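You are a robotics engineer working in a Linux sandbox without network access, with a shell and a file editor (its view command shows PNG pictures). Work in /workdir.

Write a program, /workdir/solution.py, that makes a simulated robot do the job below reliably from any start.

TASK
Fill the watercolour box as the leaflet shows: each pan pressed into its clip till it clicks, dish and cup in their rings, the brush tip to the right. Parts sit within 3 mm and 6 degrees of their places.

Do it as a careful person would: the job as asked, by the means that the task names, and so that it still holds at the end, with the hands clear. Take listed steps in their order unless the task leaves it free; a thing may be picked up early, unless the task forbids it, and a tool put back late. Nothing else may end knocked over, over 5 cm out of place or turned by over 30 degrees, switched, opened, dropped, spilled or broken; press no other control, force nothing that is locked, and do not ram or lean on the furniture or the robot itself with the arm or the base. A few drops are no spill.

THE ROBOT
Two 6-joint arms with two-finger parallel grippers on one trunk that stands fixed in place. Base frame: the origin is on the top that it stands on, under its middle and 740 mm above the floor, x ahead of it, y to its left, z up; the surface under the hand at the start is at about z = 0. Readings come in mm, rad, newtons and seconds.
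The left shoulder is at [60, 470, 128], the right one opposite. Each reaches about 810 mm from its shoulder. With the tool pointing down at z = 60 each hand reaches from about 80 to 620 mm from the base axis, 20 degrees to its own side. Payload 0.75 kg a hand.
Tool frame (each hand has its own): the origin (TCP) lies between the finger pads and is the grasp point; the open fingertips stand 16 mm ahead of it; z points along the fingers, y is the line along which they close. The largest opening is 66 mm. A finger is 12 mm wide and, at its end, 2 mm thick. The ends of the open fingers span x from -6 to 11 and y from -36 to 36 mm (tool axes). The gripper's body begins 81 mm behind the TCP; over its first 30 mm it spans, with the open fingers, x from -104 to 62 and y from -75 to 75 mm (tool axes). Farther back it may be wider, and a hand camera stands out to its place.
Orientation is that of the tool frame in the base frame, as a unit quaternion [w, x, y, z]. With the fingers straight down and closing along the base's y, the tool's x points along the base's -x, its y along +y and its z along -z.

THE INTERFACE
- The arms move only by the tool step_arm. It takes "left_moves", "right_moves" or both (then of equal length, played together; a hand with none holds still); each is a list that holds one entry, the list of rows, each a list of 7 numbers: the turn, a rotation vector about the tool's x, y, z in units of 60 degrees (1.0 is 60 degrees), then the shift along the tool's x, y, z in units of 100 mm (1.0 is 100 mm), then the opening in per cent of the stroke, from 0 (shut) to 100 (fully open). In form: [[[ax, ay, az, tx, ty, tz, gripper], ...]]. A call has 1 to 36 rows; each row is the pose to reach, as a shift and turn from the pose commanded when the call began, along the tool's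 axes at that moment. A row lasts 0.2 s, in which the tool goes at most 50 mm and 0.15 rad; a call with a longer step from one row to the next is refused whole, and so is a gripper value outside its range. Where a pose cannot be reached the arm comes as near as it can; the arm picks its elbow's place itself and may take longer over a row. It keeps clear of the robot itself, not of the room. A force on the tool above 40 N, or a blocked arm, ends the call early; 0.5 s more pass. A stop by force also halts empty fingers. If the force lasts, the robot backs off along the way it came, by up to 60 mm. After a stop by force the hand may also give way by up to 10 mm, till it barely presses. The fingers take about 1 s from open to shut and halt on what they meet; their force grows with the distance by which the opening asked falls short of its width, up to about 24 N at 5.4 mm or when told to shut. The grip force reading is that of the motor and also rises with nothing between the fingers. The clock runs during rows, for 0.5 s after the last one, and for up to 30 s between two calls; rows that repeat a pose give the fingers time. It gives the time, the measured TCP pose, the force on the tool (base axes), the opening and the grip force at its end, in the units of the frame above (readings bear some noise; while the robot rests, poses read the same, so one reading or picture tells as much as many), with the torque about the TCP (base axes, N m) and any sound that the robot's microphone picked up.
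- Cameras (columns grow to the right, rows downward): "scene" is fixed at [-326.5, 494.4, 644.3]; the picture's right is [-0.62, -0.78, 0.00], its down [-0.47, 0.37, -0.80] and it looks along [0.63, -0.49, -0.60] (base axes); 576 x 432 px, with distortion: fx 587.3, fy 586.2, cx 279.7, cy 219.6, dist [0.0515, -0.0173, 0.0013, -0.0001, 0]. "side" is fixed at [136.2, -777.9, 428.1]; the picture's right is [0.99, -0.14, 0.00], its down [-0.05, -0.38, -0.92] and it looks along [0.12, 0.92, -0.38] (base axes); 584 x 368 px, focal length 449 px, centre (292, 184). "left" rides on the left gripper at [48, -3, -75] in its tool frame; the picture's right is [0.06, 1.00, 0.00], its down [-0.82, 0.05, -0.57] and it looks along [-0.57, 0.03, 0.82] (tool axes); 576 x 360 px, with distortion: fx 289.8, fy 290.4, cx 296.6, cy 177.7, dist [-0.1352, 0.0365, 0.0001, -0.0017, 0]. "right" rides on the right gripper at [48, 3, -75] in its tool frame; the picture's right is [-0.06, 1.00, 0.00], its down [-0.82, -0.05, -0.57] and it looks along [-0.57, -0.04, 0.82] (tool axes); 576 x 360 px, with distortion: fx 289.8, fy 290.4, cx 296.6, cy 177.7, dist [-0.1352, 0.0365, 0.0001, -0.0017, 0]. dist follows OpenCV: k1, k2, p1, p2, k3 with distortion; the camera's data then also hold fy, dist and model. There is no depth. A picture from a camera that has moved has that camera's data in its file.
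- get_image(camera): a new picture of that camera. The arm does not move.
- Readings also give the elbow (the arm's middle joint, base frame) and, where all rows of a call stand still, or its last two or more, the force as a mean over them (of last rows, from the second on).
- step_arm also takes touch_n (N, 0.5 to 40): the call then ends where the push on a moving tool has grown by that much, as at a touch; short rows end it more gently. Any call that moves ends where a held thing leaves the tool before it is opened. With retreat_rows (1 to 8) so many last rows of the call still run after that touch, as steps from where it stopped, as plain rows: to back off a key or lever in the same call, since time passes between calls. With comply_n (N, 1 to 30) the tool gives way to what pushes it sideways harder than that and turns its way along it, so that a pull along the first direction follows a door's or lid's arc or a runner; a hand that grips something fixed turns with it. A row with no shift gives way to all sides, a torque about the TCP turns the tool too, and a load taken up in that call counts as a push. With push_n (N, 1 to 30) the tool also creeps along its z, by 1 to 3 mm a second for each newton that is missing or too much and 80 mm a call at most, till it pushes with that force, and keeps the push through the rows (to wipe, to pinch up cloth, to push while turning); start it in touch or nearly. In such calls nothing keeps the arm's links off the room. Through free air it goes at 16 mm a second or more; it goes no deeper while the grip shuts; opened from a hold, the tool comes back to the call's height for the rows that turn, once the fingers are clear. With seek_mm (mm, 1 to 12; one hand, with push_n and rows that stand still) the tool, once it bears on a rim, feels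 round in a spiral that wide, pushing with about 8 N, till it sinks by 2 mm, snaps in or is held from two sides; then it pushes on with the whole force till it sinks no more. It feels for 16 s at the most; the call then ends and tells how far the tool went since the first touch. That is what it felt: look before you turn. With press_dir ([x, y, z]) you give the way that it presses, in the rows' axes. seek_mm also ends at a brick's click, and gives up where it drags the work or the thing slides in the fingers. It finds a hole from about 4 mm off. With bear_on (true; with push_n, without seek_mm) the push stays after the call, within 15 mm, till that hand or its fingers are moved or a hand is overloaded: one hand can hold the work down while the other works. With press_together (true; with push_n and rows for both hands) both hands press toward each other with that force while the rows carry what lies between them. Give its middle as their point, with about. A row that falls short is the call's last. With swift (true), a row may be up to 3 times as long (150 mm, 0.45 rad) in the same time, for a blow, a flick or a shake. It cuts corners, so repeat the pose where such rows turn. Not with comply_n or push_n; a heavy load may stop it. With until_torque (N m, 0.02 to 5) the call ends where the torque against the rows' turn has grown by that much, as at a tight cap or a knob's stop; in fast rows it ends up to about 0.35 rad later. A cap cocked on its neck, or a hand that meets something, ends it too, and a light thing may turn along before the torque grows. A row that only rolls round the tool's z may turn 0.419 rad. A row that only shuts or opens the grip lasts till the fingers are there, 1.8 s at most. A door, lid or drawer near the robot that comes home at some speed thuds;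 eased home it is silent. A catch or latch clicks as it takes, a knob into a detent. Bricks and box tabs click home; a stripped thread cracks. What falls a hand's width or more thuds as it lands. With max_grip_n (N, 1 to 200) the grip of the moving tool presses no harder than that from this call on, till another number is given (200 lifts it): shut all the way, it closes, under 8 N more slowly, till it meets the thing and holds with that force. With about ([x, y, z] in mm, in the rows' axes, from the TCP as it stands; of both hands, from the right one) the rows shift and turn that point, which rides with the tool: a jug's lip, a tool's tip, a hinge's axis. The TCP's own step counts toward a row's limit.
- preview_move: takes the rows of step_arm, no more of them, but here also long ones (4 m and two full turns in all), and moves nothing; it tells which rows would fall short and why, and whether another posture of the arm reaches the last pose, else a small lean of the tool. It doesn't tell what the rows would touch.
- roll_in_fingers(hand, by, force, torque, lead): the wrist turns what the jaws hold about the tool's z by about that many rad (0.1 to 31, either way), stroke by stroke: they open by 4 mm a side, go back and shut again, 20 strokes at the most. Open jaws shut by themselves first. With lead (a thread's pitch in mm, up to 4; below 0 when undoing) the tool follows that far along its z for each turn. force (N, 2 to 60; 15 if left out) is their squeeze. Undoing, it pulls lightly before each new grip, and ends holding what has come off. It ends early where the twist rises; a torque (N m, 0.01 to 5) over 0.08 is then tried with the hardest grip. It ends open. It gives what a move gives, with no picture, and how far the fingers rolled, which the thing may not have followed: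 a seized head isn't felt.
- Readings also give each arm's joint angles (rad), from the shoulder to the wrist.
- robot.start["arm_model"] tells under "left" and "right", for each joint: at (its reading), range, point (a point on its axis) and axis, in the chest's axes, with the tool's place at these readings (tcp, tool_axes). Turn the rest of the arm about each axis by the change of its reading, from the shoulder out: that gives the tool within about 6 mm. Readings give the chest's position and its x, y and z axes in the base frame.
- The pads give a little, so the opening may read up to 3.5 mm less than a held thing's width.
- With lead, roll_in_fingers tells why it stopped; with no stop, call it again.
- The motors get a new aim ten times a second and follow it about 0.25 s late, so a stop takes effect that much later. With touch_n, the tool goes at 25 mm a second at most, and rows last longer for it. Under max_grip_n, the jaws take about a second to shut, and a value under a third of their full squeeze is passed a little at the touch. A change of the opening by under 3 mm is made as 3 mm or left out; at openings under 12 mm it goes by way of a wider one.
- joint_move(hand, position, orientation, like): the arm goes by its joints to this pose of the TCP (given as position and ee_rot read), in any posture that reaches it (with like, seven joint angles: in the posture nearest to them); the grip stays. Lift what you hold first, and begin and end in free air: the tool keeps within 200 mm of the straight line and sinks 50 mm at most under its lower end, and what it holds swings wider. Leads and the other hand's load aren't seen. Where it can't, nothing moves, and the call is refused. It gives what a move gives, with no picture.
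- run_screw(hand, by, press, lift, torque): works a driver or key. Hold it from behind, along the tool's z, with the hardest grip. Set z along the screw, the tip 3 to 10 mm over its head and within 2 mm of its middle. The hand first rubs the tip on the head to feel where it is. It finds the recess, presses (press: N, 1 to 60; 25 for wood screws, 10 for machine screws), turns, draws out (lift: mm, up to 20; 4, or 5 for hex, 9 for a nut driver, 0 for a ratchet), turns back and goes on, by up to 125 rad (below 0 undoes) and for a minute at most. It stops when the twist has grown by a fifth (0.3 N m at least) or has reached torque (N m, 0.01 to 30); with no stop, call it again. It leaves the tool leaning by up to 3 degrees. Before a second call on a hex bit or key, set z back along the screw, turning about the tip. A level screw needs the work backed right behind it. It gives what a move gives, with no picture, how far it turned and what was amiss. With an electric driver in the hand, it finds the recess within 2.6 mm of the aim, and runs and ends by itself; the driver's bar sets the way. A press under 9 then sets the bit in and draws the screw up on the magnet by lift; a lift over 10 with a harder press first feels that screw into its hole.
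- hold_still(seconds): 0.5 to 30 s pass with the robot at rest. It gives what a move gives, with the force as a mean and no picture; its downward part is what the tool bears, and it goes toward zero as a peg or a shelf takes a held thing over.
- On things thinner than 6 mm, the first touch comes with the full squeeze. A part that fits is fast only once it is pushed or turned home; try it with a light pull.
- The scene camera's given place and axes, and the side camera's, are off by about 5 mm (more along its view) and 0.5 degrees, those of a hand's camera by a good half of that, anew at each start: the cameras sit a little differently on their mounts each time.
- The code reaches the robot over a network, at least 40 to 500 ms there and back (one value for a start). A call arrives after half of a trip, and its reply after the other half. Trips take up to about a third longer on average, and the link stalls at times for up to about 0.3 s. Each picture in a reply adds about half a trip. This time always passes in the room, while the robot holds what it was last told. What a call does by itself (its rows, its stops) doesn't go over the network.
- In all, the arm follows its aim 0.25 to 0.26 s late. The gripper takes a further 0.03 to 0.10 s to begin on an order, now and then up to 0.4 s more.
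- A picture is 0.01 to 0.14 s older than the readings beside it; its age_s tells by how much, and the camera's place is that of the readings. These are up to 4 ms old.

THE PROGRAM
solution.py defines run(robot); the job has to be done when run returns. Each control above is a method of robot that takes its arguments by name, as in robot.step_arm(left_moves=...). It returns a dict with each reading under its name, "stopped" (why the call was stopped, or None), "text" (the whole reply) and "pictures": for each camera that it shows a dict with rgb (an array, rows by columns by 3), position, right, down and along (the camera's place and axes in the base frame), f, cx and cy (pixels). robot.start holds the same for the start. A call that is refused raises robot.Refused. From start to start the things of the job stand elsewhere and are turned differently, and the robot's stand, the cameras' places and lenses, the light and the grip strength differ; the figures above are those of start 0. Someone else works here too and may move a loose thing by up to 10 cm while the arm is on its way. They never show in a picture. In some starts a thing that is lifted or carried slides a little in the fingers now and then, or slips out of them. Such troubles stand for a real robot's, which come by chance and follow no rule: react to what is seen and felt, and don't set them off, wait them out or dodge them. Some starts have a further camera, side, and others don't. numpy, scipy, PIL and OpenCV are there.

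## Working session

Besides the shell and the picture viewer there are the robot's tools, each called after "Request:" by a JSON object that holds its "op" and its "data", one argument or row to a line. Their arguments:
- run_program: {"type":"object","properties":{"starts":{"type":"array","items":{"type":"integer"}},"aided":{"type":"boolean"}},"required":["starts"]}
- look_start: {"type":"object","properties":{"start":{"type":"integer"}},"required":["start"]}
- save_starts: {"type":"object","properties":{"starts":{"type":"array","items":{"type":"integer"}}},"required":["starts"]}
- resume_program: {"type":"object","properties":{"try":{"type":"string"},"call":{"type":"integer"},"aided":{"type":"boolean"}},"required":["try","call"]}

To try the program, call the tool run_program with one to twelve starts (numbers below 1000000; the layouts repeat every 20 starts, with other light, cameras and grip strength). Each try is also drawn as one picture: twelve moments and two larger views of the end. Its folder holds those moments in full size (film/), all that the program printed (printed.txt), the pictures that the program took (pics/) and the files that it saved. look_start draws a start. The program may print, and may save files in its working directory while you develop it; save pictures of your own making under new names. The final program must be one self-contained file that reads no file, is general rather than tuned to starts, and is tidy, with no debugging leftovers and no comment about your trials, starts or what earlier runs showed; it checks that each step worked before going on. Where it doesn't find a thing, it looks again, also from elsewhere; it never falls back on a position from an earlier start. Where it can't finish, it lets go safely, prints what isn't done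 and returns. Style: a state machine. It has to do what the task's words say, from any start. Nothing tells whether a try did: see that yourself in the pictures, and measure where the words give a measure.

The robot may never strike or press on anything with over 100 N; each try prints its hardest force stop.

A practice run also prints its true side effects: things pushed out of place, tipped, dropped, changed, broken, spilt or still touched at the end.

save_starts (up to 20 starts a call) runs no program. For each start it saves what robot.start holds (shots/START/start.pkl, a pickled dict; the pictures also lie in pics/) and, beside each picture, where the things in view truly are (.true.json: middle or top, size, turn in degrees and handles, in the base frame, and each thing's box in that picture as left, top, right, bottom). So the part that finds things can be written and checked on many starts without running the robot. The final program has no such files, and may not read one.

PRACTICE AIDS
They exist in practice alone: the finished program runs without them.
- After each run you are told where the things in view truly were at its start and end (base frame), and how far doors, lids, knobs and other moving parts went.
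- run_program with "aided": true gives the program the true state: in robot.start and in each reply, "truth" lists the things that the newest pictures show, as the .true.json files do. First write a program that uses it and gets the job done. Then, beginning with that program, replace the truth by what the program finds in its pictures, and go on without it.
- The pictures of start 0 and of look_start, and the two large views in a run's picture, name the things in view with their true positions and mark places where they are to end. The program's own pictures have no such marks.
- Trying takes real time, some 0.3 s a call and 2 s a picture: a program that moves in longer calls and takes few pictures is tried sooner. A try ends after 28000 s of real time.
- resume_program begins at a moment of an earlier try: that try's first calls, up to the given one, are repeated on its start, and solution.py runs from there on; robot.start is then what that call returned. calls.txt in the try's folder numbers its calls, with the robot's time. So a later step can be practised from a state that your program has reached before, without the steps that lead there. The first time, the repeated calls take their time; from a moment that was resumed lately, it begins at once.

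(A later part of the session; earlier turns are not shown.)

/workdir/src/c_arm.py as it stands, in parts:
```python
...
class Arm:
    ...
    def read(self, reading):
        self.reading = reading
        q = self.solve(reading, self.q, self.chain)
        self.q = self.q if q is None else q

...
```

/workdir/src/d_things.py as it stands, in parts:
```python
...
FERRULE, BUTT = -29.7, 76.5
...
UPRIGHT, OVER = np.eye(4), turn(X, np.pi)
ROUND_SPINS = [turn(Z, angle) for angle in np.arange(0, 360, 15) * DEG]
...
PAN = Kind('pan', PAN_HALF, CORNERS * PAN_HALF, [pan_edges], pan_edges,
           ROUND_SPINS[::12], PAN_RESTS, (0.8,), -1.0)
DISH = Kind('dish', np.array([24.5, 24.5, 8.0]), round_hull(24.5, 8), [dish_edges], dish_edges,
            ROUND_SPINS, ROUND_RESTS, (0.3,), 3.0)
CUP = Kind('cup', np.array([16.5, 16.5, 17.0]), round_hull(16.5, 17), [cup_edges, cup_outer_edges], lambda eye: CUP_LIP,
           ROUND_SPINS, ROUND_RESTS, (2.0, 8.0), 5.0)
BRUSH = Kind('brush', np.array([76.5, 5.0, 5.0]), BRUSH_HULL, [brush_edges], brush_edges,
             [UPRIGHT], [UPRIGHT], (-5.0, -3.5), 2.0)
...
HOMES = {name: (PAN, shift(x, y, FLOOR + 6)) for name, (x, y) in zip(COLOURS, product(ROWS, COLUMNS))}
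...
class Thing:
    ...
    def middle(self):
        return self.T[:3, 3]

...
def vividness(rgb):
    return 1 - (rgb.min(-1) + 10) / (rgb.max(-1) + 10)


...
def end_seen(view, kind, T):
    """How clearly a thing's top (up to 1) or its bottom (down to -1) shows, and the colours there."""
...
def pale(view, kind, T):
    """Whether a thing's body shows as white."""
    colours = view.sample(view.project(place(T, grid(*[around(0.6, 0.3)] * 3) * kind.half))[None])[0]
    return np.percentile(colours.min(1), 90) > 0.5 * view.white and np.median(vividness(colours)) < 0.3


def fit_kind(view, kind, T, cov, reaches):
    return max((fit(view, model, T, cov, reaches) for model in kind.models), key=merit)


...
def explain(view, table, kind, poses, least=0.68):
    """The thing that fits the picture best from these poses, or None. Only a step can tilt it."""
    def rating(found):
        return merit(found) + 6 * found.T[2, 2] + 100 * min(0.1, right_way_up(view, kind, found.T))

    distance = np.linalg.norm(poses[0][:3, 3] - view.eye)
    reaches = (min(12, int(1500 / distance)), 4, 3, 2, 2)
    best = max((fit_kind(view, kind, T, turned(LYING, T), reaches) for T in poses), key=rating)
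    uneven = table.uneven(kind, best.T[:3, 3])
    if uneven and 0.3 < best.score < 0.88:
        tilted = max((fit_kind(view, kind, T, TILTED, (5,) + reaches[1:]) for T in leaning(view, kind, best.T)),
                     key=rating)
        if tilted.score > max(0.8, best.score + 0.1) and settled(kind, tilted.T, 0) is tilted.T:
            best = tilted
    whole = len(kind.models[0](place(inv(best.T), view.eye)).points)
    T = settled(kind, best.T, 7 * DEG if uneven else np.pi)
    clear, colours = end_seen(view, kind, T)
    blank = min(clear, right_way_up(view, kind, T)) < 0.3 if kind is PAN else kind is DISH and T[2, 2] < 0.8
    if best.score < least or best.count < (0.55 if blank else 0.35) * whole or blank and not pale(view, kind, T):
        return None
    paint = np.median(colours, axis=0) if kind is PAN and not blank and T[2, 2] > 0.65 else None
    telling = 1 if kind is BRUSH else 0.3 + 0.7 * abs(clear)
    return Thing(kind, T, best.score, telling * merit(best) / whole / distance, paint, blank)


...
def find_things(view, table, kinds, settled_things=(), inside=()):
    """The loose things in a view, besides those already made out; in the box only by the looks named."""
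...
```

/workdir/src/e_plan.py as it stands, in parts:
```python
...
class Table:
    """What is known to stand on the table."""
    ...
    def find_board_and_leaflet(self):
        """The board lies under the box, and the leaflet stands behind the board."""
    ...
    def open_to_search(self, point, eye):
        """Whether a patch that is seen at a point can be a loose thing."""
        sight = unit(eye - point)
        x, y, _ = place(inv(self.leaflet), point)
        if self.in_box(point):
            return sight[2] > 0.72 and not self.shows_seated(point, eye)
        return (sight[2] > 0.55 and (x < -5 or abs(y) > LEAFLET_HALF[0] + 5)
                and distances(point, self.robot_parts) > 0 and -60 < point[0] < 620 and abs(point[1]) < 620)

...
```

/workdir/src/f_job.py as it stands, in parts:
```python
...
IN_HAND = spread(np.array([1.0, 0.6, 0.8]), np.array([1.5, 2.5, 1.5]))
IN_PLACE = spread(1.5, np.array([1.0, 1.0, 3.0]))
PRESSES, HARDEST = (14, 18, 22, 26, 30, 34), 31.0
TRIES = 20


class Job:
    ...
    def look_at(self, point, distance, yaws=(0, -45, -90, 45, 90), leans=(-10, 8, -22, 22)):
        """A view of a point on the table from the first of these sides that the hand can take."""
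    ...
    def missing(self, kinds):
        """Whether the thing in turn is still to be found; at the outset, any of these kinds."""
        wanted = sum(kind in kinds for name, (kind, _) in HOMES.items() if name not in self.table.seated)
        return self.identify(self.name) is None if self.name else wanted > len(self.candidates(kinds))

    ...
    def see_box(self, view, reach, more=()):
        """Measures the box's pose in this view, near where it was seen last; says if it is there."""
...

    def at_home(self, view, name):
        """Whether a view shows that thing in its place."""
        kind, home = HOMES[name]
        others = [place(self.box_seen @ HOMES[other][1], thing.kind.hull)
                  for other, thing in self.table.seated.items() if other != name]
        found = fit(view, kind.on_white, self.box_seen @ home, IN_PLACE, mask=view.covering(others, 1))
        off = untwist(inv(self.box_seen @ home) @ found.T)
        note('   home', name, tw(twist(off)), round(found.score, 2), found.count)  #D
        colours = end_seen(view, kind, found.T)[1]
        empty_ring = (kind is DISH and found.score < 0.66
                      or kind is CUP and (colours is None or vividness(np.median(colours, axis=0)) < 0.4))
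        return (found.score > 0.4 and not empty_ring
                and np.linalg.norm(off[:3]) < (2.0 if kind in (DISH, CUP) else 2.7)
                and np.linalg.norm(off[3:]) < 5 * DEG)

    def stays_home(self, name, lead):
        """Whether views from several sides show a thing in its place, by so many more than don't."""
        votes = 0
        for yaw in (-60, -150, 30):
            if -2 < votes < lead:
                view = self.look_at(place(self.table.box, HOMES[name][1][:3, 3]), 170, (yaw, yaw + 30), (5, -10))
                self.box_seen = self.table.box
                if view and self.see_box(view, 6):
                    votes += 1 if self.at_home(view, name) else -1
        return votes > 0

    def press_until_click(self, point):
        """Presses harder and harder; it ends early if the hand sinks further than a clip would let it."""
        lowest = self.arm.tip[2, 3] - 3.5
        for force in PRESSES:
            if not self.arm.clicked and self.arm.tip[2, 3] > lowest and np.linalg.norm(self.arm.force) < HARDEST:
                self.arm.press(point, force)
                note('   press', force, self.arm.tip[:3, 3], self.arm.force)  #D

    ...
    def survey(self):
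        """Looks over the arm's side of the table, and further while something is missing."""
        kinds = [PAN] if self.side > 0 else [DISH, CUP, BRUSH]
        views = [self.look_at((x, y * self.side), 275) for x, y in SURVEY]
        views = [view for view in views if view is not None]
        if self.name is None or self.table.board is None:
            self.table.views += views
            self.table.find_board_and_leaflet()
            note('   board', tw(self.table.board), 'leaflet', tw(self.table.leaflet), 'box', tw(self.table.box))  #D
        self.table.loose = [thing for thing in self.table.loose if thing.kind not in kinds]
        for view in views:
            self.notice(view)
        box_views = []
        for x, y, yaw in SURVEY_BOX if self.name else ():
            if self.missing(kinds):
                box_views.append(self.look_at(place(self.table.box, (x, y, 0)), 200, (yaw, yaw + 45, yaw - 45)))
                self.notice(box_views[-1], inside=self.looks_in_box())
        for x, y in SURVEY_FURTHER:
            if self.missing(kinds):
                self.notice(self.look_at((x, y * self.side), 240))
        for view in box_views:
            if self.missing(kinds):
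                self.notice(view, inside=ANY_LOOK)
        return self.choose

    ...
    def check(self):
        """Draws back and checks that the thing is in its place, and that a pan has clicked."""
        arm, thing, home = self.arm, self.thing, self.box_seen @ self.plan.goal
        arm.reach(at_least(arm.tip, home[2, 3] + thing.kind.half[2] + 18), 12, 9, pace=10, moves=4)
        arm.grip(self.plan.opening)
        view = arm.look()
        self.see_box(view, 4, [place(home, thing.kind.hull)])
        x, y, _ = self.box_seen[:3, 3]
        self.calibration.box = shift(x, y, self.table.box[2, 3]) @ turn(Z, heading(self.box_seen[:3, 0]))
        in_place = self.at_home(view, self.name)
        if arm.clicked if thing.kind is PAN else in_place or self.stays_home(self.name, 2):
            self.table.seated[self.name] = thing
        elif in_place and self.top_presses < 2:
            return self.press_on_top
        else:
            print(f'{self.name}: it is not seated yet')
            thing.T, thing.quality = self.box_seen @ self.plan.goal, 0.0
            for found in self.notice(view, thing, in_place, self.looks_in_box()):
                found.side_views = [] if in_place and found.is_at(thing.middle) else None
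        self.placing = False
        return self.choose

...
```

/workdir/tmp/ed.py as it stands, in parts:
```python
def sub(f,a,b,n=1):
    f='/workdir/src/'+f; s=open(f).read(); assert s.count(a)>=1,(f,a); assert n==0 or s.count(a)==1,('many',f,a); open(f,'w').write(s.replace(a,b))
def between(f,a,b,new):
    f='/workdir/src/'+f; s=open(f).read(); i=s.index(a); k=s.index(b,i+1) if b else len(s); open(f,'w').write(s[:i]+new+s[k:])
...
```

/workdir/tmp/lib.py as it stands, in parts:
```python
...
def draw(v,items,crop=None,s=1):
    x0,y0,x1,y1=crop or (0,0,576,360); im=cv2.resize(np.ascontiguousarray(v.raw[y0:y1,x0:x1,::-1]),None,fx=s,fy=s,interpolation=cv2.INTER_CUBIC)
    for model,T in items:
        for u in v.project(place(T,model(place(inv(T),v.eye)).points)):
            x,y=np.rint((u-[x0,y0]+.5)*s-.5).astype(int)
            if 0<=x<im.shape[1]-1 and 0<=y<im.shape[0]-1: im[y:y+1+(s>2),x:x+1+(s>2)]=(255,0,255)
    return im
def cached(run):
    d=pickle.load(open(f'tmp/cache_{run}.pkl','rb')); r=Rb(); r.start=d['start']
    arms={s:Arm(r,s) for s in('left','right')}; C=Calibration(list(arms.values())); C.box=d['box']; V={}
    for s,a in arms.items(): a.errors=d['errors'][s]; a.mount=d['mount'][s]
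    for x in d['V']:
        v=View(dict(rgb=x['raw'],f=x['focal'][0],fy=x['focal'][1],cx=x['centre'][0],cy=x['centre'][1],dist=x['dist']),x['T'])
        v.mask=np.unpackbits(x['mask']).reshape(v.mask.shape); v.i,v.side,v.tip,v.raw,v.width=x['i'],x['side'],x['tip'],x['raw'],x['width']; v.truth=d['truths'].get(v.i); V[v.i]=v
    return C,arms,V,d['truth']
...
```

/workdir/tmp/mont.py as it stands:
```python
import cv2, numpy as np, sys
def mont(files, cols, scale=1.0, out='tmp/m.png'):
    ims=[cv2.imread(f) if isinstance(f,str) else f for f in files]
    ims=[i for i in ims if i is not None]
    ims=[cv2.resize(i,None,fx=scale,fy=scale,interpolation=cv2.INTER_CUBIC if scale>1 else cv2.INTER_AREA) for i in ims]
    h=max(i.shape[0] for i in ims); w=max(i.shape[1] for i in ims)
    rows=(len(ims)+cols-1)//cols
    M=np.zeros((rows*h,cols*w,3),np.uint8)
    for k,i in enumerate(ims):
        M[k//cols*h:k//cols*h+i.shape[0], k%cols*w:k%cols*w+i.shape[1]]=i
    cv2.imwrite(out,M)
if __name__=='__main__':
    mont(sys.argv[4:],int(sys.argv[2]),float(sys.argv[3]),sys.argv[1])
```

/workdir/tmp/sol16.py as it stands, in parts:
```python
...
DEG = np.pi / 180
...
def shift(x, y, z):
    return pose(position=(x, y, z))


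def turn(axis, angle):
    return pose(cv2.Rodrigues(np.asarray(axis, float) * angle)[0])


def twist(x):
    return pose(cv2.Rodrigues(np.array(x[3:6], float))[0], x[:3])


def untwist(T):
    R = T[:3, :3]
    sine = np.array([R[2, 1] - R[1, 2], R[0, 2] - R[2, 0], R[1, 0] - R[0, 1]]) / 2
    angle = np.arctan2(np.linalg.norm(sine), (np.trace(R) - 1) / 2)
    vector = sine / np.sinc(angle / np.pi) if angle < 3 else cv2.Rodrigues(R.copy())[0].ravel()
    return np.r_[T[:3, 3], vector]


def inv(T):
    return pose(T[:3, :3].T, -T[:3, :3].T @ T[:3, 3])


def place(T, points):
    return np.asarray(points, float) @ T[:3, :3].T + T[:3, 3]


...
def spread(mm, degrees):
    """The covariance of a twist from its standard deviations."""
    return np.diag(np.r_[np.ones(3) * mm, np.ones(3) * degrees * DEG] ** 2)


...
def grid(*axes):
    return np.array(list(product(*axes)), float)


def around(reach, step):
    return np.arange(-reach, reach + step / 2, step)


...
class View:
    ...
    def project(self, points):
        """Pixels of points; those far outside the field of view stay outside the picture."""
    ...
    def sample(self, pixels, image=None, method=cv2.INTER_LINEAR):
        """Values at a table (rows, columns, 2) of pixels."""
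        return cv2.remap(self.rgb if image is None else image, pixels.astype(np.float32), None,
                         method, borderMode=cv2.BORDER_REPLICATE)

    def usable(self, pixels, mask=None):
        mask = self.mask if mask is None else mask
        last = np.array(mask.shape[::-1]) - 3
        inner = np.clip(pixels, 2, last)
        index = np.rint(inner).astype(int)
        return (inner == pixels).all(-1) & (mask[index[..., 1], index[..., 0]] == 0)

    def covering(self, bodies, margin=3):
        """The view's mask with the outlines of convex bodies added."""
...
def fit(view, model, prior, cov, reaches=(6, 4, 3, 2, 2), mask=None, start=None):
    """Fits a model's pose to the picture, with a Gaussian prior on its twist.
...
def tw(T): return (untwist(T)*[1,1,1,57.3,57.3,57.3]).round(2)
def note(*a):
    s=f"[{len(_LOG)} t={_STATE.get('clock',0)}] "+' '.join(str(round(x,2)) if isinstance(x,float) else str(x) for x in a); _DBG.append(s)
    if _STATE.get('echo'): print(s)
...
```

```bash
cd /workdir && cat tmp/v12.py tmp/v13.py tmp/ed.py tmp/r1.py dev/cock.py dev/hook.py build.sh; ls runs | tail -30; ls tmp/*.pkl
```

```text
exec(open('tmp/lib.py').read())
S=pickle.load(open('tmp/homes17.pkl','rb'))+[s for s in pickle.load(open('tmp/homes.pkl','rb')) if s[0]>'015']
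name=sys.argv[1]; kind=HOMES[name][0]
def seat(v,H,model):
    starts=[H]+[H@shift(0,0,2.4)@turn(turn(Z,w)[:3,0],np.arctan(3/kind.half[0])) for w in np.arange(0,360,60)*DEG]
    return max((fit(v,model,H,spread(np.array([2,2,1.5]),np.array([7,7,1])),(6,4,3,2,2),start=T) for T in starts),key=merit)
for run,c,state,d,box,names,tr in S:
    if name not in names or (run>'017' and name not in state): continue
    v=View.__new__(View); v.__dict__=d; H=box@HOMES[name][1]; out=''
    for model in ((lambda e:CUP_MOUTH,lambda e:CUP_LIP) if name=='cup' else (dish_edges,)):
        f=seat(v,H,model); x=tw(inv(H)@f.T); top=place(inv(H)@f.T,kind.half*Z)-kind.half*Z
        out+=' | top %4.1f z%4.1f tilt %4.1f  %.2f %3d'%(np.linalg.norm(top),top[2],np.hypot(*x[3:5]),f.score,f.count)
    if f.count>20: print('%-5s%4d'%(run[2:3]+run[9:],c),state[:3],'%2d'%tr[name][1],'view %2.0f'%(between(v.eye-H[:3,3],Z)/DEG),out)
exec(open('tmp/lib.py').read())
import glob,re
def fer(view,T):
    pixels = view.project(place(T, grid(np.r_[around(9,3)-41, around(9,3)-15], around(2,2), [0])).reshape(2,-1,3))
    v=np.median(vividness(view.sample(pixels)),axis=1)
    return view.usable(pixels).mean(1),v
for f in sorted(glob.glob('tmp/cache_01[567]*.pkl')):
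    run=f[10:-4]; C,arms,V,truth=cached(run); out=[]
    for l in open(f'runs/{run}/dbg.txt'):
        m=re.match(r'\[(\d+) .* saw brush \[(.*)\] (\S+)',l)
        if m and int(m[1])>60:
            T=twist(np.array(m[2].split(),float)/[1,1,1,57.3,57.3,57.3]); u,v=fer(V[int(m[1])],T)
            out.append('%s:%s%.2f/%.2f'%(m[1],'' if u.min()>0.5 else '(hid)',*v))
    print(run[2:3]+run[9:],' '.join(out))
def sub(f,a,b,n=1):
    f='/workdir/src/'+f; s=open(f).read(); assert s.count(a)>=1,(f,a); assert n==0 or s.count(a)==1,('many',f,a); open(f,'w').write(s.replace(a,b))
def between(f,a,b,new):
    f='/workdir/src/'+f; s=open(f).read(); i=s.index(a); k=s.index(b,i+1) if b else len(s); open(f,'w').write(s[:i]+new+s[k:])
A,B,C,D,E,F='a_core.py','b_models.py','c_arm.py','d_things.py','e_plan.py','f_job.py'
exec(open('tmp/lib.py').read())
NAMES={'pan':'paint pan','dish':'porcelain mixing dish','cup':'copper water cup','brush':'pocket brush'}
for run in sys.argv[1:]:
    C,arms,V,truth=cached(run); tb=Table(C); tb.views=[v for i,v in V.items() if i<=56][2:]; tb.find_board_and_leaflet()
    t0=[t for t in truth if 'paint box' in t['name']][0]; W=C.box@inv(shift(*t0['centre'][:2],0)@turn(Z,(t0['yaw']+90)*DEG))
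    n=bad=0; allT=[]; found=set(); t1=time.time()
    for i,v in V.items():
        if i>260: break
        if i<20 or 29<i<47: continue
        if i>56 and v.width<31: continue
        for f in find_things(v,tb,[PAN,DISH,CUP,BRUSH]):
            n+=1; c=[(np.hypot(*(place(W,t['centre'])-f.middle)[:2]),k,t) for k,t in enumerate(v.truth) if t['name']==NAMES[f.kind.name]]
            d,_,t=min(c,default=(99,0,None)); tilt=between(f.T[:3,2],Z)/DEG
            if d>8 or abs(tilt-t['tilt'])>25 and f.kind is not BRUSH:
                bad+=1; print('  ',run,i,f.kind.name,f.middle.round(),round(tilt),round(f.score,2),'q',round(f.quality*1e3,1),'el',round(unit(v.eye-f.middle)[2],2),f.paint,'|',round(d),t and (t['centre'],t['tilt']))
            elif i<=56: found.add(tuple(t['centre']))
    print(run,n,bad,'survey found',len(found),round(time.time()-t1),flush=True)


# ---- development only: first puts dish, cup and brush beside their places, to practise the checks
_insert=Job.insert; _COCK=set()
def _cocking_insert(s):
    if s.thing.kind is PAN or s.name in _COCK: return _insert(s)
    _COCK.add(s.name); rng=np.random.default_rng(int(abs(s.arms[0].home.sum())*1e4)+len(_COCK)); arm=s.arm
    a=rng.uniform(0,6.28); r=rng.uniform(3,6); off=r*np.array([np.cos(a),np.sin(a)])
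    if s.name=='brush': off=np.array([np.sign(off[0])*(r+3),0])
    s.placing,s.top_presses,arm.clicked=True,0,False; note('== INJECTED MISS',off)
    arm.reach(s.tip_for(*off,CLOSE+(4 if s.name=='brush' else 0)),1.0,2.5,pace=10); arm.move(s.tip_for(*off,4 if s.name!='brush' else 8),pace=2,hold=1)
    return s.release
_cocking_insert.__name__='insert'; Job.insert=_cocking_insert
_jinit=Job.__init__
def _no_pans(s,robot):
    _jinit(s,robot); s.second_round=True
    for n in COLOURS: s.tries[n]=TRIES
Job.__init__=_no_pans


# ---- development harness (not part of the final program)
import pickle as _pickle, traceback as _tb, time as _time
_LOG=[]; _DBG=[]; _STATE={}
np.set_printoptions(suppress=True,linewidth=220,precision=2)
def tw(T): return (untwist(T)*[1,1,1,57.3,57.3,57.3]).round(2)
def note(*a):
    s=f"[{len(_LOG)} t={_STATE.get('clock',0)}] "+' '.join(str(round(x,2)) if isinstance(x,float) else str(x) for x in a); _DBG.append(s)
    if _STATE.get('echo'): print(s)
class _Logged:
    def __init__(s,robot):
        s._r=robot; s.start=robot.start; s.Refused=robot.Refused; s.old=[]; s.true={}
        if RESUME:
            s.start,old=_pickle.load(open(f'/workdir/runs/{RESUME[0]}/log.pkl','rb')); s.old=old[:RESUME[1]]
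        _STATE['start']=s.start
    def track(s,name,kw,r):
        if isinstance(r,tuple): return
        for side in('left','right'):
            if name=='joint_move' and kw['hand']==side: s.true[side]=pose(from_quaternion(kw['orientation']),kw['position'])
            if name=='step_arm' and side+'_moves' in kw and side in s.true:
                x=np.array(kw[side+'_moves'][0][-1]); s.true[side]=s.true[side]@twist(np.r_[x[3:6]*100,x[:3]*60*DEG])
                if r['stopped']: s.true[side]=pose(from_quaternion(r[side+'_ee_rot']),r[side+'_position'])
    def fix(s,name,kw):
        for side in list(s.true):
            if name=='joint_move' and kw['hand']==side: del s.true[side]
            elif name=='step_arm' and side+'_moves' in kw:
                D=inv(s.true.pop(side))@_ARMS[side].command; rows=[]
                for x in np.array(kw[side+'_moves'][0]):
                    y=untwist(D@twist(np.r_[x[3:6]*100,x[:3]*60*DEG])); rows.append([float(v) for v in(*(y[3:]/(60*DEG)),*(y[:3]/100),x[6])])
                kw[side+'_moves']=[rows]; note('resumed',side,tw(D))
    def __getattr__(s,name):
        def call(**kw):
            if len(_LOG)>CAP+(RESUME[1] if RESUME else 0): raise RuntimeError('call cap')
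            try:
                if s.old:
                    n,kw,r=s.old.pop(0); assert n==name,('replay diverged',len(_LOG),n,name); s.track(n,kw,r)
                    if isinstance(r,tuple): raise s._r.Refused(r[1])
                else:
                    s.fix(name,kw); r=getattr(s._r,name)(**kw)
            except s._r.Refused as e:
                _LOG.append((name,kw,('refused',str(e)))); note('REFUSED',name,e); raise
            _LOG.append((name,kw,r)); _STATE['clock']=r.get('clock',_STATE.get('clock')); 
            if 'truth' in r and r['truth']: _STATE['truth']=r['truth']
            for l in r['text'].split('\n'):
                if l and not l.startswith(('left_','right_','left joints','right joints','chest','clock','stops so')) and name!='get_image' and name!='preview_move': note('  text:',l[:200])
            return r
        return call
_run=run; _ARMS={}; _init=Arm.__init__
def _reg(s,robot,side): _init(s,robot,side); _ARMS[side]=s
Arm.__init__=_reg
RESUME=None; CAP=720
def run(robot):
    try: _run(_Logged(robot))
    except Exception:
        note(_tb.format_exc()); print(_tb.format_exc()[-900:])
    finally:
        if not _STATE.get('replay'):
            _pickle.dump((_STATE['start'],_LOG),open('log.pkl','wb')); open('dbg.txt','w').write('\n'.join(_DBG)+'\n')
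#!/bin/bash
# build.sh [extra.py|-] [run ncalls]
cd /workdir; X=""; if [ -n "$1" ] && [ "$1" != "-" ]; then X=$1; fi
cat src/a_core.py src/b_models.py src/d_things.py src/c_arm.py src/e_plan.py src/f_job.py $X dev/hook.py > solution.py
if [ -n "$2" ]; then echo "RESUME=('$2',$3)" >> solution.py; fi
python3 -c "import solution"
014_start4
014_start5
014_start6
014_start8
015_start1
015_start10
015_start13
015_start15
015_start17
015_start18
015_start2
015_start3
015_start5
015_start7
015_start8
015_start9
016_start11
016_start12
016_start16
016_start19
016_start28
016_start35
017_start12
017_start27
017_start35
017_start38
017_start44
017_start51
017_start66
017_start73
tmp/O12.pkl
tmp/V.pkl
tmp/V2.pkl
tmp/cache_012_start0.pkl
tmp/cache_013_start14.pkl
tmp/cache_013_start4.pkl
tmp/cache_013_start6.pkl
tmp/cache_014_start13.pkl
tmp/cache_014_start15.pkl
tmp/cache_014_start17.pkl
tmp/cache_014_start18.pkl
tmp/cache_014_start4.pkl
tmp/cache_014_start5.pkl
tmp/cache_014_start6.pkl
tmp/cache_014_start8.pkl
tmp/cache_015_start1.pkl
tmp/cache_015_start10.pkl
tmp/cache_015_start13.pkl
tmp/cache_015_start15.pkl
tmp/cache_015_start17.pkl
tmp/cache_015_start18.pkl
tmp/cache_015_start2.pkl
tmp/cache_015_start3.pkl
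tmp/cache_015_start5.pkl
tmp/cache_015_start7.pkl
tmp/cache_015_start8.pkl
tmp/cache_015_start9.pkl
tmp/cache_016_start11.pkl
tmp/cache_016_start12.pkl
tmp/cache_016_start16.pkl
tmp/cache_016_start19.pkl
tmp/cache_016_start28.pkl
tmp/cache_017_start12.pkl
tmp/cache_017_start27.pkl
tmp/cache_017_start35.pkl
tmp/cache_017_start38.pkl
tmp/cache_017_start44.pkl
tmp/cache_017_start51.pkl
tmp/cache_017_start66.pkl
tmp/cache_017_start73.pkl
tmp/cols.pkl
tmp/cups.pkl
tmp/ends1.pkl
tmp/ends2.pkl
tmp/heldcups.pkl
tmp/homes.pkl
tmp/homes17.pkl
tmp/k.pkl
tmp/moves_015_start2.pkl
tmp/moves_015_start3.pkl
tmp/moves_015_start5.pkl
tmp/moves_015_start7.pkl
tmp/moves_015_start8.pkl
tmp/moves_015_start9.pkl
tmp/moves_016_start11.pkl
tmp/moves_016_start12.pkl
tmp/moves_016_start16.pkl
tmp/moves_016_start19.pkl
tmp/moves_016_start28.pkl
tmp/paint.pkl
tmp/poses.pkl
tmp/v006.pkl
```

```bash
cd /workdir && export OMP_NUM_THREADS=1 OPENBLAS_NUM_THREADS=1; cp -r src src_old6; cat tmp/lib.py; python3 tmp/v12.py cup | head -120
```

```text
import sys,pickle,time,json; sys.path[:0]=['dev','tmp','src']
exec(compile(''.join(open(f'src/{f}.py').read() for f in("a_core","b_models","d_things","c_arm","e_plan","f_job")),'all','exec'))
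from mont import mont
np.set_printoptions(suppress=True,linewidth=200,precision=2)
def note(*a): pass
def tw(T): return (untwist(T)*[1,1,1,57.3,57.3,57.3]).round(2)
class Rb: pass
def load(run,ncal=8):
    """calibrates on the first pictures of each arm, returns all views"""
    st,log=pickle.load(open(f'runs/{run}/log.pkl','rb')); r=Rb(); r.start=st
    arms={s:Arm(r,s) for s in('left','right')}; C=Calibration(list(arms.values())); seen={'left':0,'right':0}; first=True; V=[]; truth=[]
    for ps in(0,1):
      for i,(n,kw,rep) in enumerate(log):
        if isinstance(rep,tuple) or n=='preview_move': continue
        for t in rep.get('truth') or []:
            if not any(t['centre']==o['centre'] for o in truth): truth.append(t)
        if n!='get_image':
            for a in arms.values(): a.take(rep)
        elif kw['camera'] in arms:
            a=arms[kw['camera']]; r.get_image=lambda camera:rep
            if ps==0:
                if seen[a.side]>=ncal: continue
                v=a.look(); seen[a.side]+=1; f=C.search(a,v)[1] if first else C.track(a,v); first=False
                if C.sure(f): C.update(a,f)
            else:
                v=a.look(); v.i=i+1; v.side=a.side; v.tip=a.tip; v.raw=a.picture['rgb']; v.width=a.width; V.append(v)
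    return C,arms,V,truth
def draw(v,items,crop=None,s=1):
    x0,y0,x1,y1=crop or (0,0,576,360); im=cv2.resize(np.ascontiguousarray(v.raw[y0:y1,x0:x1,::-1]),None,fx=s,fy=s,interpolation=cv2.INTER_CUBIC)
    for model,T in items:
        for u in v.project(place(T,model(place(inv(T),v.eye)).points)):
            x,y=np.rint((u-[x0,y0]+.5)*s-.5).astype(int)
            if 0<=x<im.shape[1]-1 and 0<=y<im.shape[0]-1: im[y:y+1+(s>2),x:x+1+(s>2)]=(255,0,255)
    return im
def cached(run):
    d=pickle.load(open(f'tmp/cache_{run}.pkl','rb')); r=Rb(); r.start=d['start']
    arms={s:Arm(r,s) for s in('left','right')}; C=Calibration(list(arms.values())); C.box=d['box']; V={}
    for s,a in arms.items(): a.errors=d['errors'][s]; a.mount=d['mount'][s]
    for x in d['V']:
        v=View(dict(rgb=x['raw'],f=x['focal'][0],fy=x['focal'][1],cx=x['centre'][0],cy=x['centre'][1],dist=x['dist']),x['T'])
        v.mask=np.unpackbits(x['mask']).reshape(v.mask.shape); v.i,v.side,v.tip,v.raw,v.width=x['i'],x['side'],x['tip'],x['raw'],x['width']; v.truth=d['truths'].get(v.i); V[v.i]=v
    return C,arms,V,d['truth']
RUNS='012_start0 013_start14 013_start4 013_start6 014_start13 014_start15 014_start17 014_start18 014_start4 014_start5 014_start6 014_start8'.split()
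712   114 che 12 view  4  | top  2.4 z 0.4 tilt  8.1  0.87  78 | top  3.3 z 0.3 tilt 13.2  0.82  74
712   116 che 12 view 27  | top  3.7 z 0.6 tilt 10.7  0.90  81 | top  4.3 z-0.4 tilt 13.4  0.83  75
712   118 che 12 view 28  | top  2.4 z 1.4 tilt 11.5  0.80  72 | top  2.7 z 0.2 tilt 14.1  0.78  70
712   141 ins 12 view 27  | top  3.6 z 0.6 tilt 10.9  0.88  79 | top  4.1 z-0.3 tilt 14.2  0.81  73
727   119 che 13 view  6  | top  3.3 z 1.7 tilt  9.4  0.81  73 | top  2.9 z 1.0 tilt 12.3  0.88  79
727   121 che 13 view 27  | top  3.6 z 0.3 tilt 10.5  0.87  78 | top  3.7 z-0.4 tilt 12.4  0.69  62
727   123 che 13 view 28  | top  2.1 z 1.6 tilt 15.6  0.91  82 | top  1.5 z-0.8 tilt 15.8  0.90  81
727   126 che 13 view 28  | top  3.6 z 0.9 tilt 13.6  0.81  73 | top  4.6 z-0.6 tilt 15.8  0.84  76
727   180 ins 10 view 27  | top  3.8 z 0.5 tilt  7.3  0.84  76 | top  4.0 z-0.1 tilt  9.9  0.73  66
735   113 che 11 view  3  | top  3.3 z 2.3 tilt  1.9  0.69  62 | top  2.6 z 0.9 tilt  7.2  0.97  87
735   115 che 11 view 27  | top  2.9 z 1.9 tilt  7.5  0.81  73 | top  1.5 z 1.0 tilt  6.0  0.83  75
735   117 che 11 view 28  | top  3.2 z 1.1 tilt  5.1  0.87  78 | top  3.3 z 0.6 tilt  9.3  0.88  79
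735   120 che 11 view 27  | top  2.2 z 1.2 tilt  6.8  0.78  70 | top  2.4 z 0.3 tilt  7.2  0.81  73
735   154 che  0 view  5  | top  1.6 z 1.5 tilt  1.4  0.78  70 | top  1.3 z-0.9 tilt  7.4  0.84  76
735   200 ins  0 view 27  | top  1.0 z 0.7 tilt  1.7  0.90  81 | top  0.3 z-0.3 tilt  4.8  0.79  71
738   109 che 16 view  4  | top  3.0 z 2.4 tilt  5.2  0.83  75 | top  2.6 z 1.4 tilt 14.3  0.99  89
738   157 ins 15 view 27  | top  2.1 z 1.7 tilt  8.6  0.74  67 | top  1.2 z 1.2 tilt  7.0  0.80  72
744    87 che 11 view  6  | top  3.6 z 1.3 tilt  6.8  0.78  70 | top  3.6 z 0.3 tilt 12.8  0.79  71
744    89 che 11 view 27  | top  3.9 z 0.7 tilt  9.2  0.78  70 | top  3.8 z 0.2 tilt  9.5  0.79  71
744    91 che 11 view 27  | top  2.7 z 1.8 tilt 14.1  0.90  81 | top  2.1 z 1.0 tilt  7.8  0.91  82
744   120 ins 11 view 27  | top  3.8 z 0.4 tilt  7.2  0.93  84 | top  3.8 z-0.1 tilt  9.6  0.76  68
744   169 ins 11 view 27  | top  3.8 z 0.9 tilt  8.8  0.73  66 | top  3.7 z-0.0 tilt  9.2  0.73  66
744   171 ins 11 view 27  | top  2.4 z 1.9 tilt 13.6  0.89  80 | top  1.8 z 0.9 tilt  8.0  0.97  87
744   174 ins 11 view 28  | top  3.9 z 0.6 tilt  8.4  0.82  74 | top  4.9 z-0.9 tilt 11.8  0.78  70
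751   118 che 12 view  6  | top  2.5 z 1.6 tilt  1.9  0.74  67 | top  2.4 z 0.4 tilt 10.4  0.97  87
751   142 ins 12 view 27  | top  2.6 z 1.5 tilt  9.9  0.80  72 | top  2.8 z 0.4 tilt 12.9  0.87  78
766   117 che 10 view  3  | top  4.8 z 4.1 tilt  5.2  0.82  74 | top  2.9 z 1.1 tilt  5.6  0.99  89
766   120 che 10 view 28  | top  2.9 z 0.5 tilt  7.4  0.89  80 | top  2.6 z 0.4 tilt  8.6  0.80  72
766   122 che 10 view 28  | top  2.6 z 1.2 tilt 11.1  0.71  64 | top  2.0 z 1.0 tilt  5.3  0.94  85
766   125 che 10 view 28  | top  3.7 z 0.7 tilt  7.3  0.76  68 | top  4.6 z-0.7 tilt  9.4  0.82  74
766   172 ins  0 view 27  | top  0.3 z 0.3 tilt  3.0  0.84  76 | top  0.6 z-0.3 tilt  5.4  0.79  71
773   114 che 12 view  6  | top  3.4 z 2.2 tilt  7.4  0.80  72 | top  2.5 z 0.9 tilt 11.0  0.90  81
773   165 ins 11 view 27  | top  3.8 z 0.8 tilt  9.7  0.84  76 | top  4.3 z-0.4 tilt 10.4  0.88  79
51    342 che  0 view  4  | top  4.8 z 1.1 tilt  6.2  0.69  62 | top  4.6 z 0.2 tilt  5.7  0.94  85
51    367 ins  0 view  5  | top  3.4 z 2.1 tilt  3.8  0.83  55 | top  2.2 z-0.0 tilt  3.6  0.91  58
510   328 che  0 view  4  | top  1.1 z-0.4 tilt  2.2  0.84  76 | top  0.9 z 0.5 tilt  1.6  0.91  82
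510   350 ins  0 view  4  | top  2.4 z 0.8 tilt  3.5  0.62  39 | top  1.4 z-0.1 tilt  2.0  0.80  51
513   395 che  0 view  4  | top  3.8 z 2.1 tilt  3.1  0.81  73 | top  3.5 z-0.2 tilt 11.0  0.84  76
513   418 ins  0 view  4  | top  1.3 z-0.0 tilt  1.7  0.69  43 | top  1.3 z 0.1 tilt  2.5  0.91  59
515   477 che  0 view  4  | top  1.5 z 1.2 tilt  1.7  0.82  74 | top  0.3 z 0.3 tilt  0.7  0.97  87
515   499 ins  0 view  5  | top  1.6 z-0.5 tilt  5.0  0.72  43 | top  2.0 z 0.3 tilt  3.1  0.77  47
515   662 ins  0 view  4  | top  1.8 z-0.6 tilt  6.0  0.71  50 | top  1.7 z 0.2 tilt  4.3  0.75  51
517   357 che  0 view  4  | top  1.3 z 1.0 tilt  2.7  0.76  68 | top  0.5 z 0.4 tilt  2.0  0.84  76
517   380 ins  0 view  5  | top  2.5 z 2.3 tilt  4.1  0.67  41 | top  3.0 z-1.9 tilt 21.2  0.74  45
518   367 che  0 view  3  | top  1.4 z 0.8 tilt  3.2  0.72  65 | top  0.5 z 0.5 tilt  2.3  0.88  79
518   389 ins  0 view  4  | top  1.2 z-0.3 tilt  3.6  0.68  44 | top  1.8 z 0.5 tilt  7.3  0.71  47
52    313 che  0 view  3  | top  4.7 z-1.1 tilt 19.7  0.53  48 | top  6.3 z 0.9 tilt  8.5  0.96  86
53    341 che  0 view  4  | top  1.8 z 1.7 tilt  0.0  0.73  66 | top  0.7 z 0.5 tilt  5.8  1.00  90
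53    363 ins  0 view  5  | top  3.4 z 1.5 tilt  5.0  0.81  50 | top  2.3 z 0.3 tilt  2.8  0.87  52
55    312 che  0 view  5  | top  1.2 z-0.4 tilt  4.2  0.78  70 | top  0.8 z-0.2 tilt  3.5  0.88  79
55    334 ins  0 view  4  | top  2.4 z-0.6 tilt  8.6  0.74  49 | top  1.7 z 0.1 tilt  5.0  0.82  54
57    339 che  0 view  6  | top  1.6 z 1.4 tilt  2.7  0.73  66 | top  0.8 z 0.3 tilt  3.0  0.91  82
57    364 ins  0 view  4  | top  2.9 z 1.4 tilt  3.9  0.67  47 | top  1.7 z 0.4 tilt  2.6  0.79  52
59    336 che  0 view  5  | top  1.7 z 1.7 tilt  2.4  0.81  73 | top  1.6 z 0.4 tilt  9.0  1.00  90
59    358 ins  0 view  5  | top  3.5 z 1.7 tilt  4.2  0.72  49 | top  2.5 z 0.1 tilt  4.4  0.94  62
611   474 che  0 view  5  | top  2.3 z 1.7 tilt  2.9  0.83  75 | top  2.1 z-0.8 tilt  8.7  0.87  78
611   642 ins  0 view  5  | top  2.1 z-0.2 tilt  7.4  0.66  43 | top  1.5 z 0.5 tilt  8.6  0.75  48
611   831 ins  0 view  5  | top  1.9 z-0.2 tilt  5.6  0.58  38 | top  2.0 z-0.1 tilt  4.2  0.77  49
612   453 che 12 view  3  | top  3.6 z 2.6 tilt  4.9  0.77  69 | top  2.3 z 1.1 tilt  6.7  1.00  90
612   490 ins 12 view  4  | top  1.9 z 0.6 tilt  3.4  0.67  43 | top  2.8 z 0.5 tilt  6.1  0.90  55
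612   492 ins 12 view  7  | top  2.5 z 1.2 tilt  1.4  0.88  65 | top  2.7 z-0.1 tilt  8.2  0.95  69
612   494 ins 12 view 17  | top  2.8 z 1.4 tilt  4.8  0.70  62 | top  2.8 z-0.1 tilt  9.6  0.83  72
616   424 che  0 view  3  | top  3.0 z 3.0 tilt  1.5  0.83  75 | top  0.3 z-0.3 tilt  1.2  0.91  82
616   446 ins  0 view  5  | top  1.3 z-0.5 tilt  3.6  0.72  44 | top  1.3 z 0.5 tilt  1.5  0.87  54
619   616 che  0 view  4  | top  1.8 z 1.8 tilt  0.9  0.76  68 | top  0.9 z 0.8 tilt  2.3  0.78  70
619   656 ins  0 view  4  | top  0.7 z-0.0 tilt  2.2  0.67  44 | top  2.0 z 0.4 tilt  2.4  0.88  60
619   797 ins  0 view 41  | top  1.0 z 0.1 tilt  4.2  0.94  85 | top  1.7 z-0.4 tilt  1.6  0.84  76
628   538 che  0 view  4  | top  1.5 z 1.4 tilt  3.7  0.78  70 | top  1.3 z-0.6 tilt 10.2  0.87  78
628   559 ins  0 view  3  | top  2.4 z 0.9 tilt  4.3  0.72  49 | top  3.4 z 0.5 tilt  4.5  0.81  52
```

```bash
cd /workdir && export OMP_NUM_THREADS=1 OPENBLAS_NUM_THREADS=1; cat > tmp/e30.py <<'EOF'
exec(open('tmp/ed.py').read())
between(F,'    def at_home(self, view, name):','    def press_until_click','''    def at_home(self, view, name):
        """Whether a view shows that thing in its place; the cup may also stand askew on its ring."""
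        kind, home = HOMES[name][0], self.box_seen @ HOMES[name][1]
        mask = view.covering([place(self.box_seen @ HOMES[other][1], thing.kind.hull)
                              for other, thing in self.table.seated.items() if other != name], 1)
        starts, doubt = (ASKEW, ON_RING) if kind is CUP else ([UPRIGHT], IN_PLACE)
        found = max((fit(view, kind.models[0], home, doubt, mask=mask, start=home @ T) for T in starts), key=merit)
        top = shift(*kind.half * Z)
        off = untwist(inv(home @ top) @ found.T @ top)
        note('   home', name, tw(twist(off)), round(found.score, 2), found.count)  #D
        colours = end_seen(view, kind, found.T)[1]
        if kind is CUP and (colours is None or vividness(np.median(colours, axis=0)) < 0.4):
            return False
        return (found.score > (0.4 if kind is PAN else 0.66) and np.linalg.norm(off[3:]) < 6 * DEG
                and np.linalg.norm(off[:3]) < (2.0 if kind in (DISH, CUP) else 2.7))

    def stays_home(self, name, lead):
        """Whether slanting views from several sides show a thing in its place, by so many more than don't."""
        votes = 0
        for yaw in (-60, -150, 30):
            if -2 < votes < lead:
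                view = self.look_at(place(self.table.box, HOMES[name][1][:3, 3]), 170, (yaw, yaw + 30), (8, 0))
                self.box_seen = self.table.box
                if view and self.see_box(view, 6):
                    votes += 1 if self.at_home(view, name) else -1
        return votes > 0

''')
sub(F,'''IN_PLACE = spread(1.5, np.array([1.0, 1.0, 3.0]))
''','''IN_PLACE = spread(1.5, np.array([1.0, 1.0, 3.0]))
ON_RING = spread(np.array([2.0, 2.0, 1.5]), np.array([7.0, 7.0, 1.0]))
ASKEW = [UPRIGHT] + [shift(0, 0, 2.4) @ turn(spin[:3, 0], 10 * DEG) for spin in ROUND_SPINS[::4]]
''')
sub(F,'''        in_place = self.at_home(view, self.name)
        if arm.clicked if thing.kind is PAN else in_place or self.stays_home(self.name, 2):''','''        in_place = thing.kind is PAN and self.at_home(view, self.name)
        if arm.clicked if thing.kind is PAN else self.stays_home(self.name, 2):''')
sub(F,'''            if self.missing(kinds):
                box_views.append(''','''            if not box_views or self.missing(kinds):
                box_views.append(''')
sub(E,'-60 < point[0] < 620','-60 < point[0] < 560')
sub(D,'''def fit_kind(view''','''def lacks_ferrule(view, T):
    """Whether what should be a brush's ferrule is in view and as vivid as its handle."""
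    stretch = grid(around(9, 3), around(2, 2), [0])
    pixels = view.project(place(T, [stretch + (FERRULE + x) * X for x in (-11, 15)]))
    ferrule, handle = np.median(vividness(view.sample(pixels)), axis=1)
    return view.usable(pixels).mean() > 0.7 and handle - ferrule < 0.2


def fit_kind(view''')
sub(D,'''    if best.score < least or best.count < (0.55 if blank else 0.35) * whole or blank and not pale(view, kind, T):
        return None''','''    if (best.score < least or best.count < (0.55 if blank else 0.35) * whole
            or blank and not pale(view, kind, T) or kind is BRUSH and lacks_ferrule(view, T)):
        return None''')
EOF
python3 tmp/e30.py; (python3 tmp/r1.py 015_start1 015_start2 015_start3 015_start5 016_start11 016_start12 017_start44 017_start12 > tmp/r1a.txt 2>&1 &) ; python3 tmp/r1.py 015_start7 015_start8 015_start9 015_start10 016_start16 016_start19 017_start27 017_start35 > tmp/r1b.txt 2>&1; sleep 20; cat tmp/r1a.txt tmp/r1b.txt | cut -c1-170
```

```text
015_start1 56 0 survey found 12 39
015_start2 63 0 survey found 13 39
   015_start3 24 pan [ 464. -261.   30.] 39 0.83 q 0.5 el 0.62 None | 304 ([406.0, 42.0, 18.0], 0)
015_start3 59 1 survey found 13 40
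   015_start5 24 dish [ 469. -244.    8.] 0 0.93 q 2.0 el 0.65 None | 14 ([453.0, -245.0, 20.0], 0)
   015_start5 48 pan [249. 320.  11.] 88 0.99 q 1.6 el 0.78 None | 2 ([252.0, 319.0, 13.0], 30)
015_start5 58 2 survey found 13 74
016_start11 94 0 survey found 12 65
   016_start12 89 brush [423. 111.  25.] 0 0.97 q 1.4 el 0.53 None | 428 ([175.0, -246.0, 23.0], 6)
   016_start12 243 brush [438. 119.   5.] 0 0.93 q 1.6 el 0.66 None | 443 ([175.0, -246.0, 23.0], 8)
   016_start12 256 pan [251. 119.  18.] 180 0.69 q 1.4 el 0.73 None | 12 ([246.0, 105.0, 30.0], 87)
016_start12 100 3 survey found 13 54
015_start7 66 0 survey found 13 43
015_start8 57 0 survey found 12 35
015_start9 56 0 survey found 13 27
015_start10 62 0 survey found 13 36
   016_start16 175 brush [180.  57.   5.] 0 0.8 q 2.7 el 0.79 None | 358 ([226.0, -296.0, 23.0], 7)
016_start16 109 1 survey found 13 44
016_start19 102 0 survey found 13 64
017_start27 46 0 survey found 13 41
017_start35 55 0 survey found 13 45
```

```bash
cd /workdir && export OMP_NUM_THREADS=1 OPENBLAS_NUM_THREADS=1; cat tmp/r1a.txt | tail -5 | cut -c1-150; cat > tmp/v14.py <<'EOF'
exec(open('tmp/lib.py').read())
ims=[]
for run,i in (('016_start12',89),('016_start12',243),('016_start16',175)):
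    C,arms,V,truth=cached(run); tb=Table(C); tb.views=[v for k,v in V.items() if k<=56][2:]; tb.find_board_and_leaflet()
    F=[f for f in find_things(V[i],tb,[BRUSH])]
    ims.append(draw(V[i],[(brush_edges,f.T) for f in F]))
for run in ('015_start1','016_start11','015_start8'):
    C,arms,V,truth=cached(run); tb=Table(C); tb.views=[v for k,v in V.items() if k<=56][2:]; tb.find_board_and_leaflet()
    print(run,[(i,[f.middle.round() for f in find_things(v,tb,[BRUSH])]) for i,v in V.items() if 47<=i<=62])
cv2.imwrite('tmp/o.png',np.hstack(ims))
EOF
python3 tmp/v14.py
```

```text
   016_start12 256 pan [251. 119.  18.] 180 0.69 q 1.4 el 0.73 None | 12 ([246.0, 105.0, 30.0], 87)
016_start12 100 3 survey found 13 54
017_start44 39 0 survey found 13 53
   017_start12 99 brush [ 183. -237.   17.] 0 0.96 q 2.9 el 0.66 None | 9 ([175.0, -247.0, 23.0], 6)
017_start12 44 1 survey found 13 32
015_start1 [(48, []), (50, []), (52, []), (54, []), (56, [])]
016_start11 [(48, []), (50, []), (52, []), (54, []), (56, []), (58, []), (60, []), (62, [])]
015_start8 [(48, []), (50, []), (52, []), (54, []), (56, []), (58, []), (61, [])]
```

View /workdir/tmp/o.png

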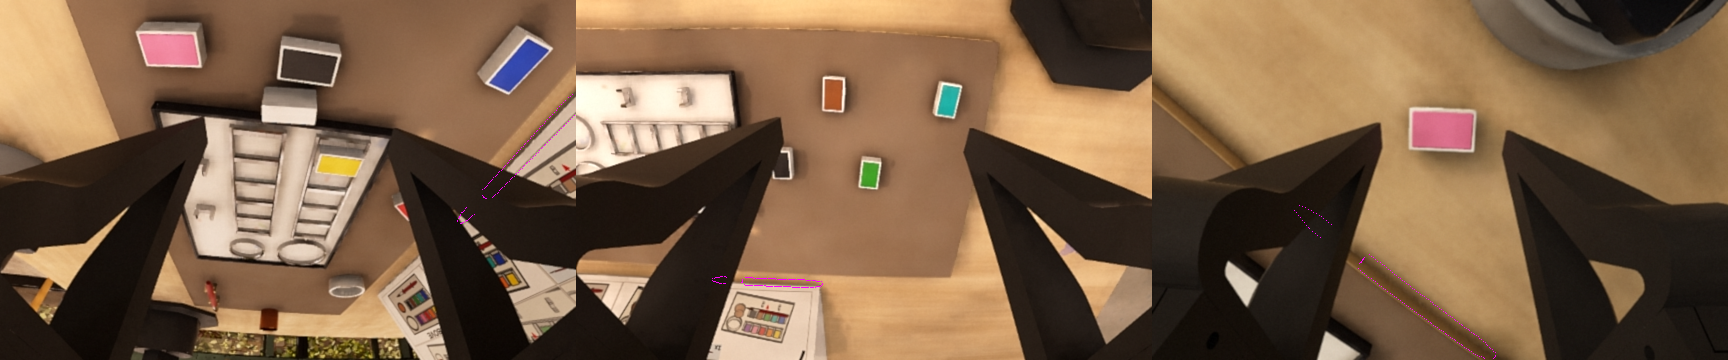

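```bash
cd /workdir && for r in 015_start1 016_start11 015_start8; do echo $r; grep "saw brush" runs/$r/dbg.txt | head -4 | cut -c1-120; done
```

```text
015_start1
[28 t=49.0]    saw brush [ 234.52 -303.35   17.33    0.     -0.     88.94] 0.98 None
[28 t=49.0]    saw brush [ 231.62 -302.07   17.01    0.     -0.     89.42] 0.88 None
[28 t=49.0]    saw brush [ 229.02 -300.69   22.68    0.     -0.     89.42] 0.93 None
[258 t=426.9]    saw brush [243.58  72.79  17.44   0.    -0.     0.93] 0.88 None
016_start11
[28 t=46.4]    saw brush [ 238.39 -301.79   17.28    0.     -0.     89.16] 0.97 None
[28 t=46.4]    saw brush [ 235.64 -301.02   17.19    0.     -0.     89.16] 0.89 None
[28 t=46.4]    saw brush [ 233.71 -300.23   22.69    0.     -0.     89.47] 0.88 None
[399 t=668.5]    saw brush [ 229.49 -299.89   16.96    0.     -0.     90.14] 0.93 None
015_start8
[28 t=45.7]    saw brush [ 232.53 -291.86   22.67    0.     -0.     91.31] 0.87 None
[28 t=45.7]    saw brush [ 232.01 -291.74   22.74    0.     -0.     91.44] 0.95 None
```

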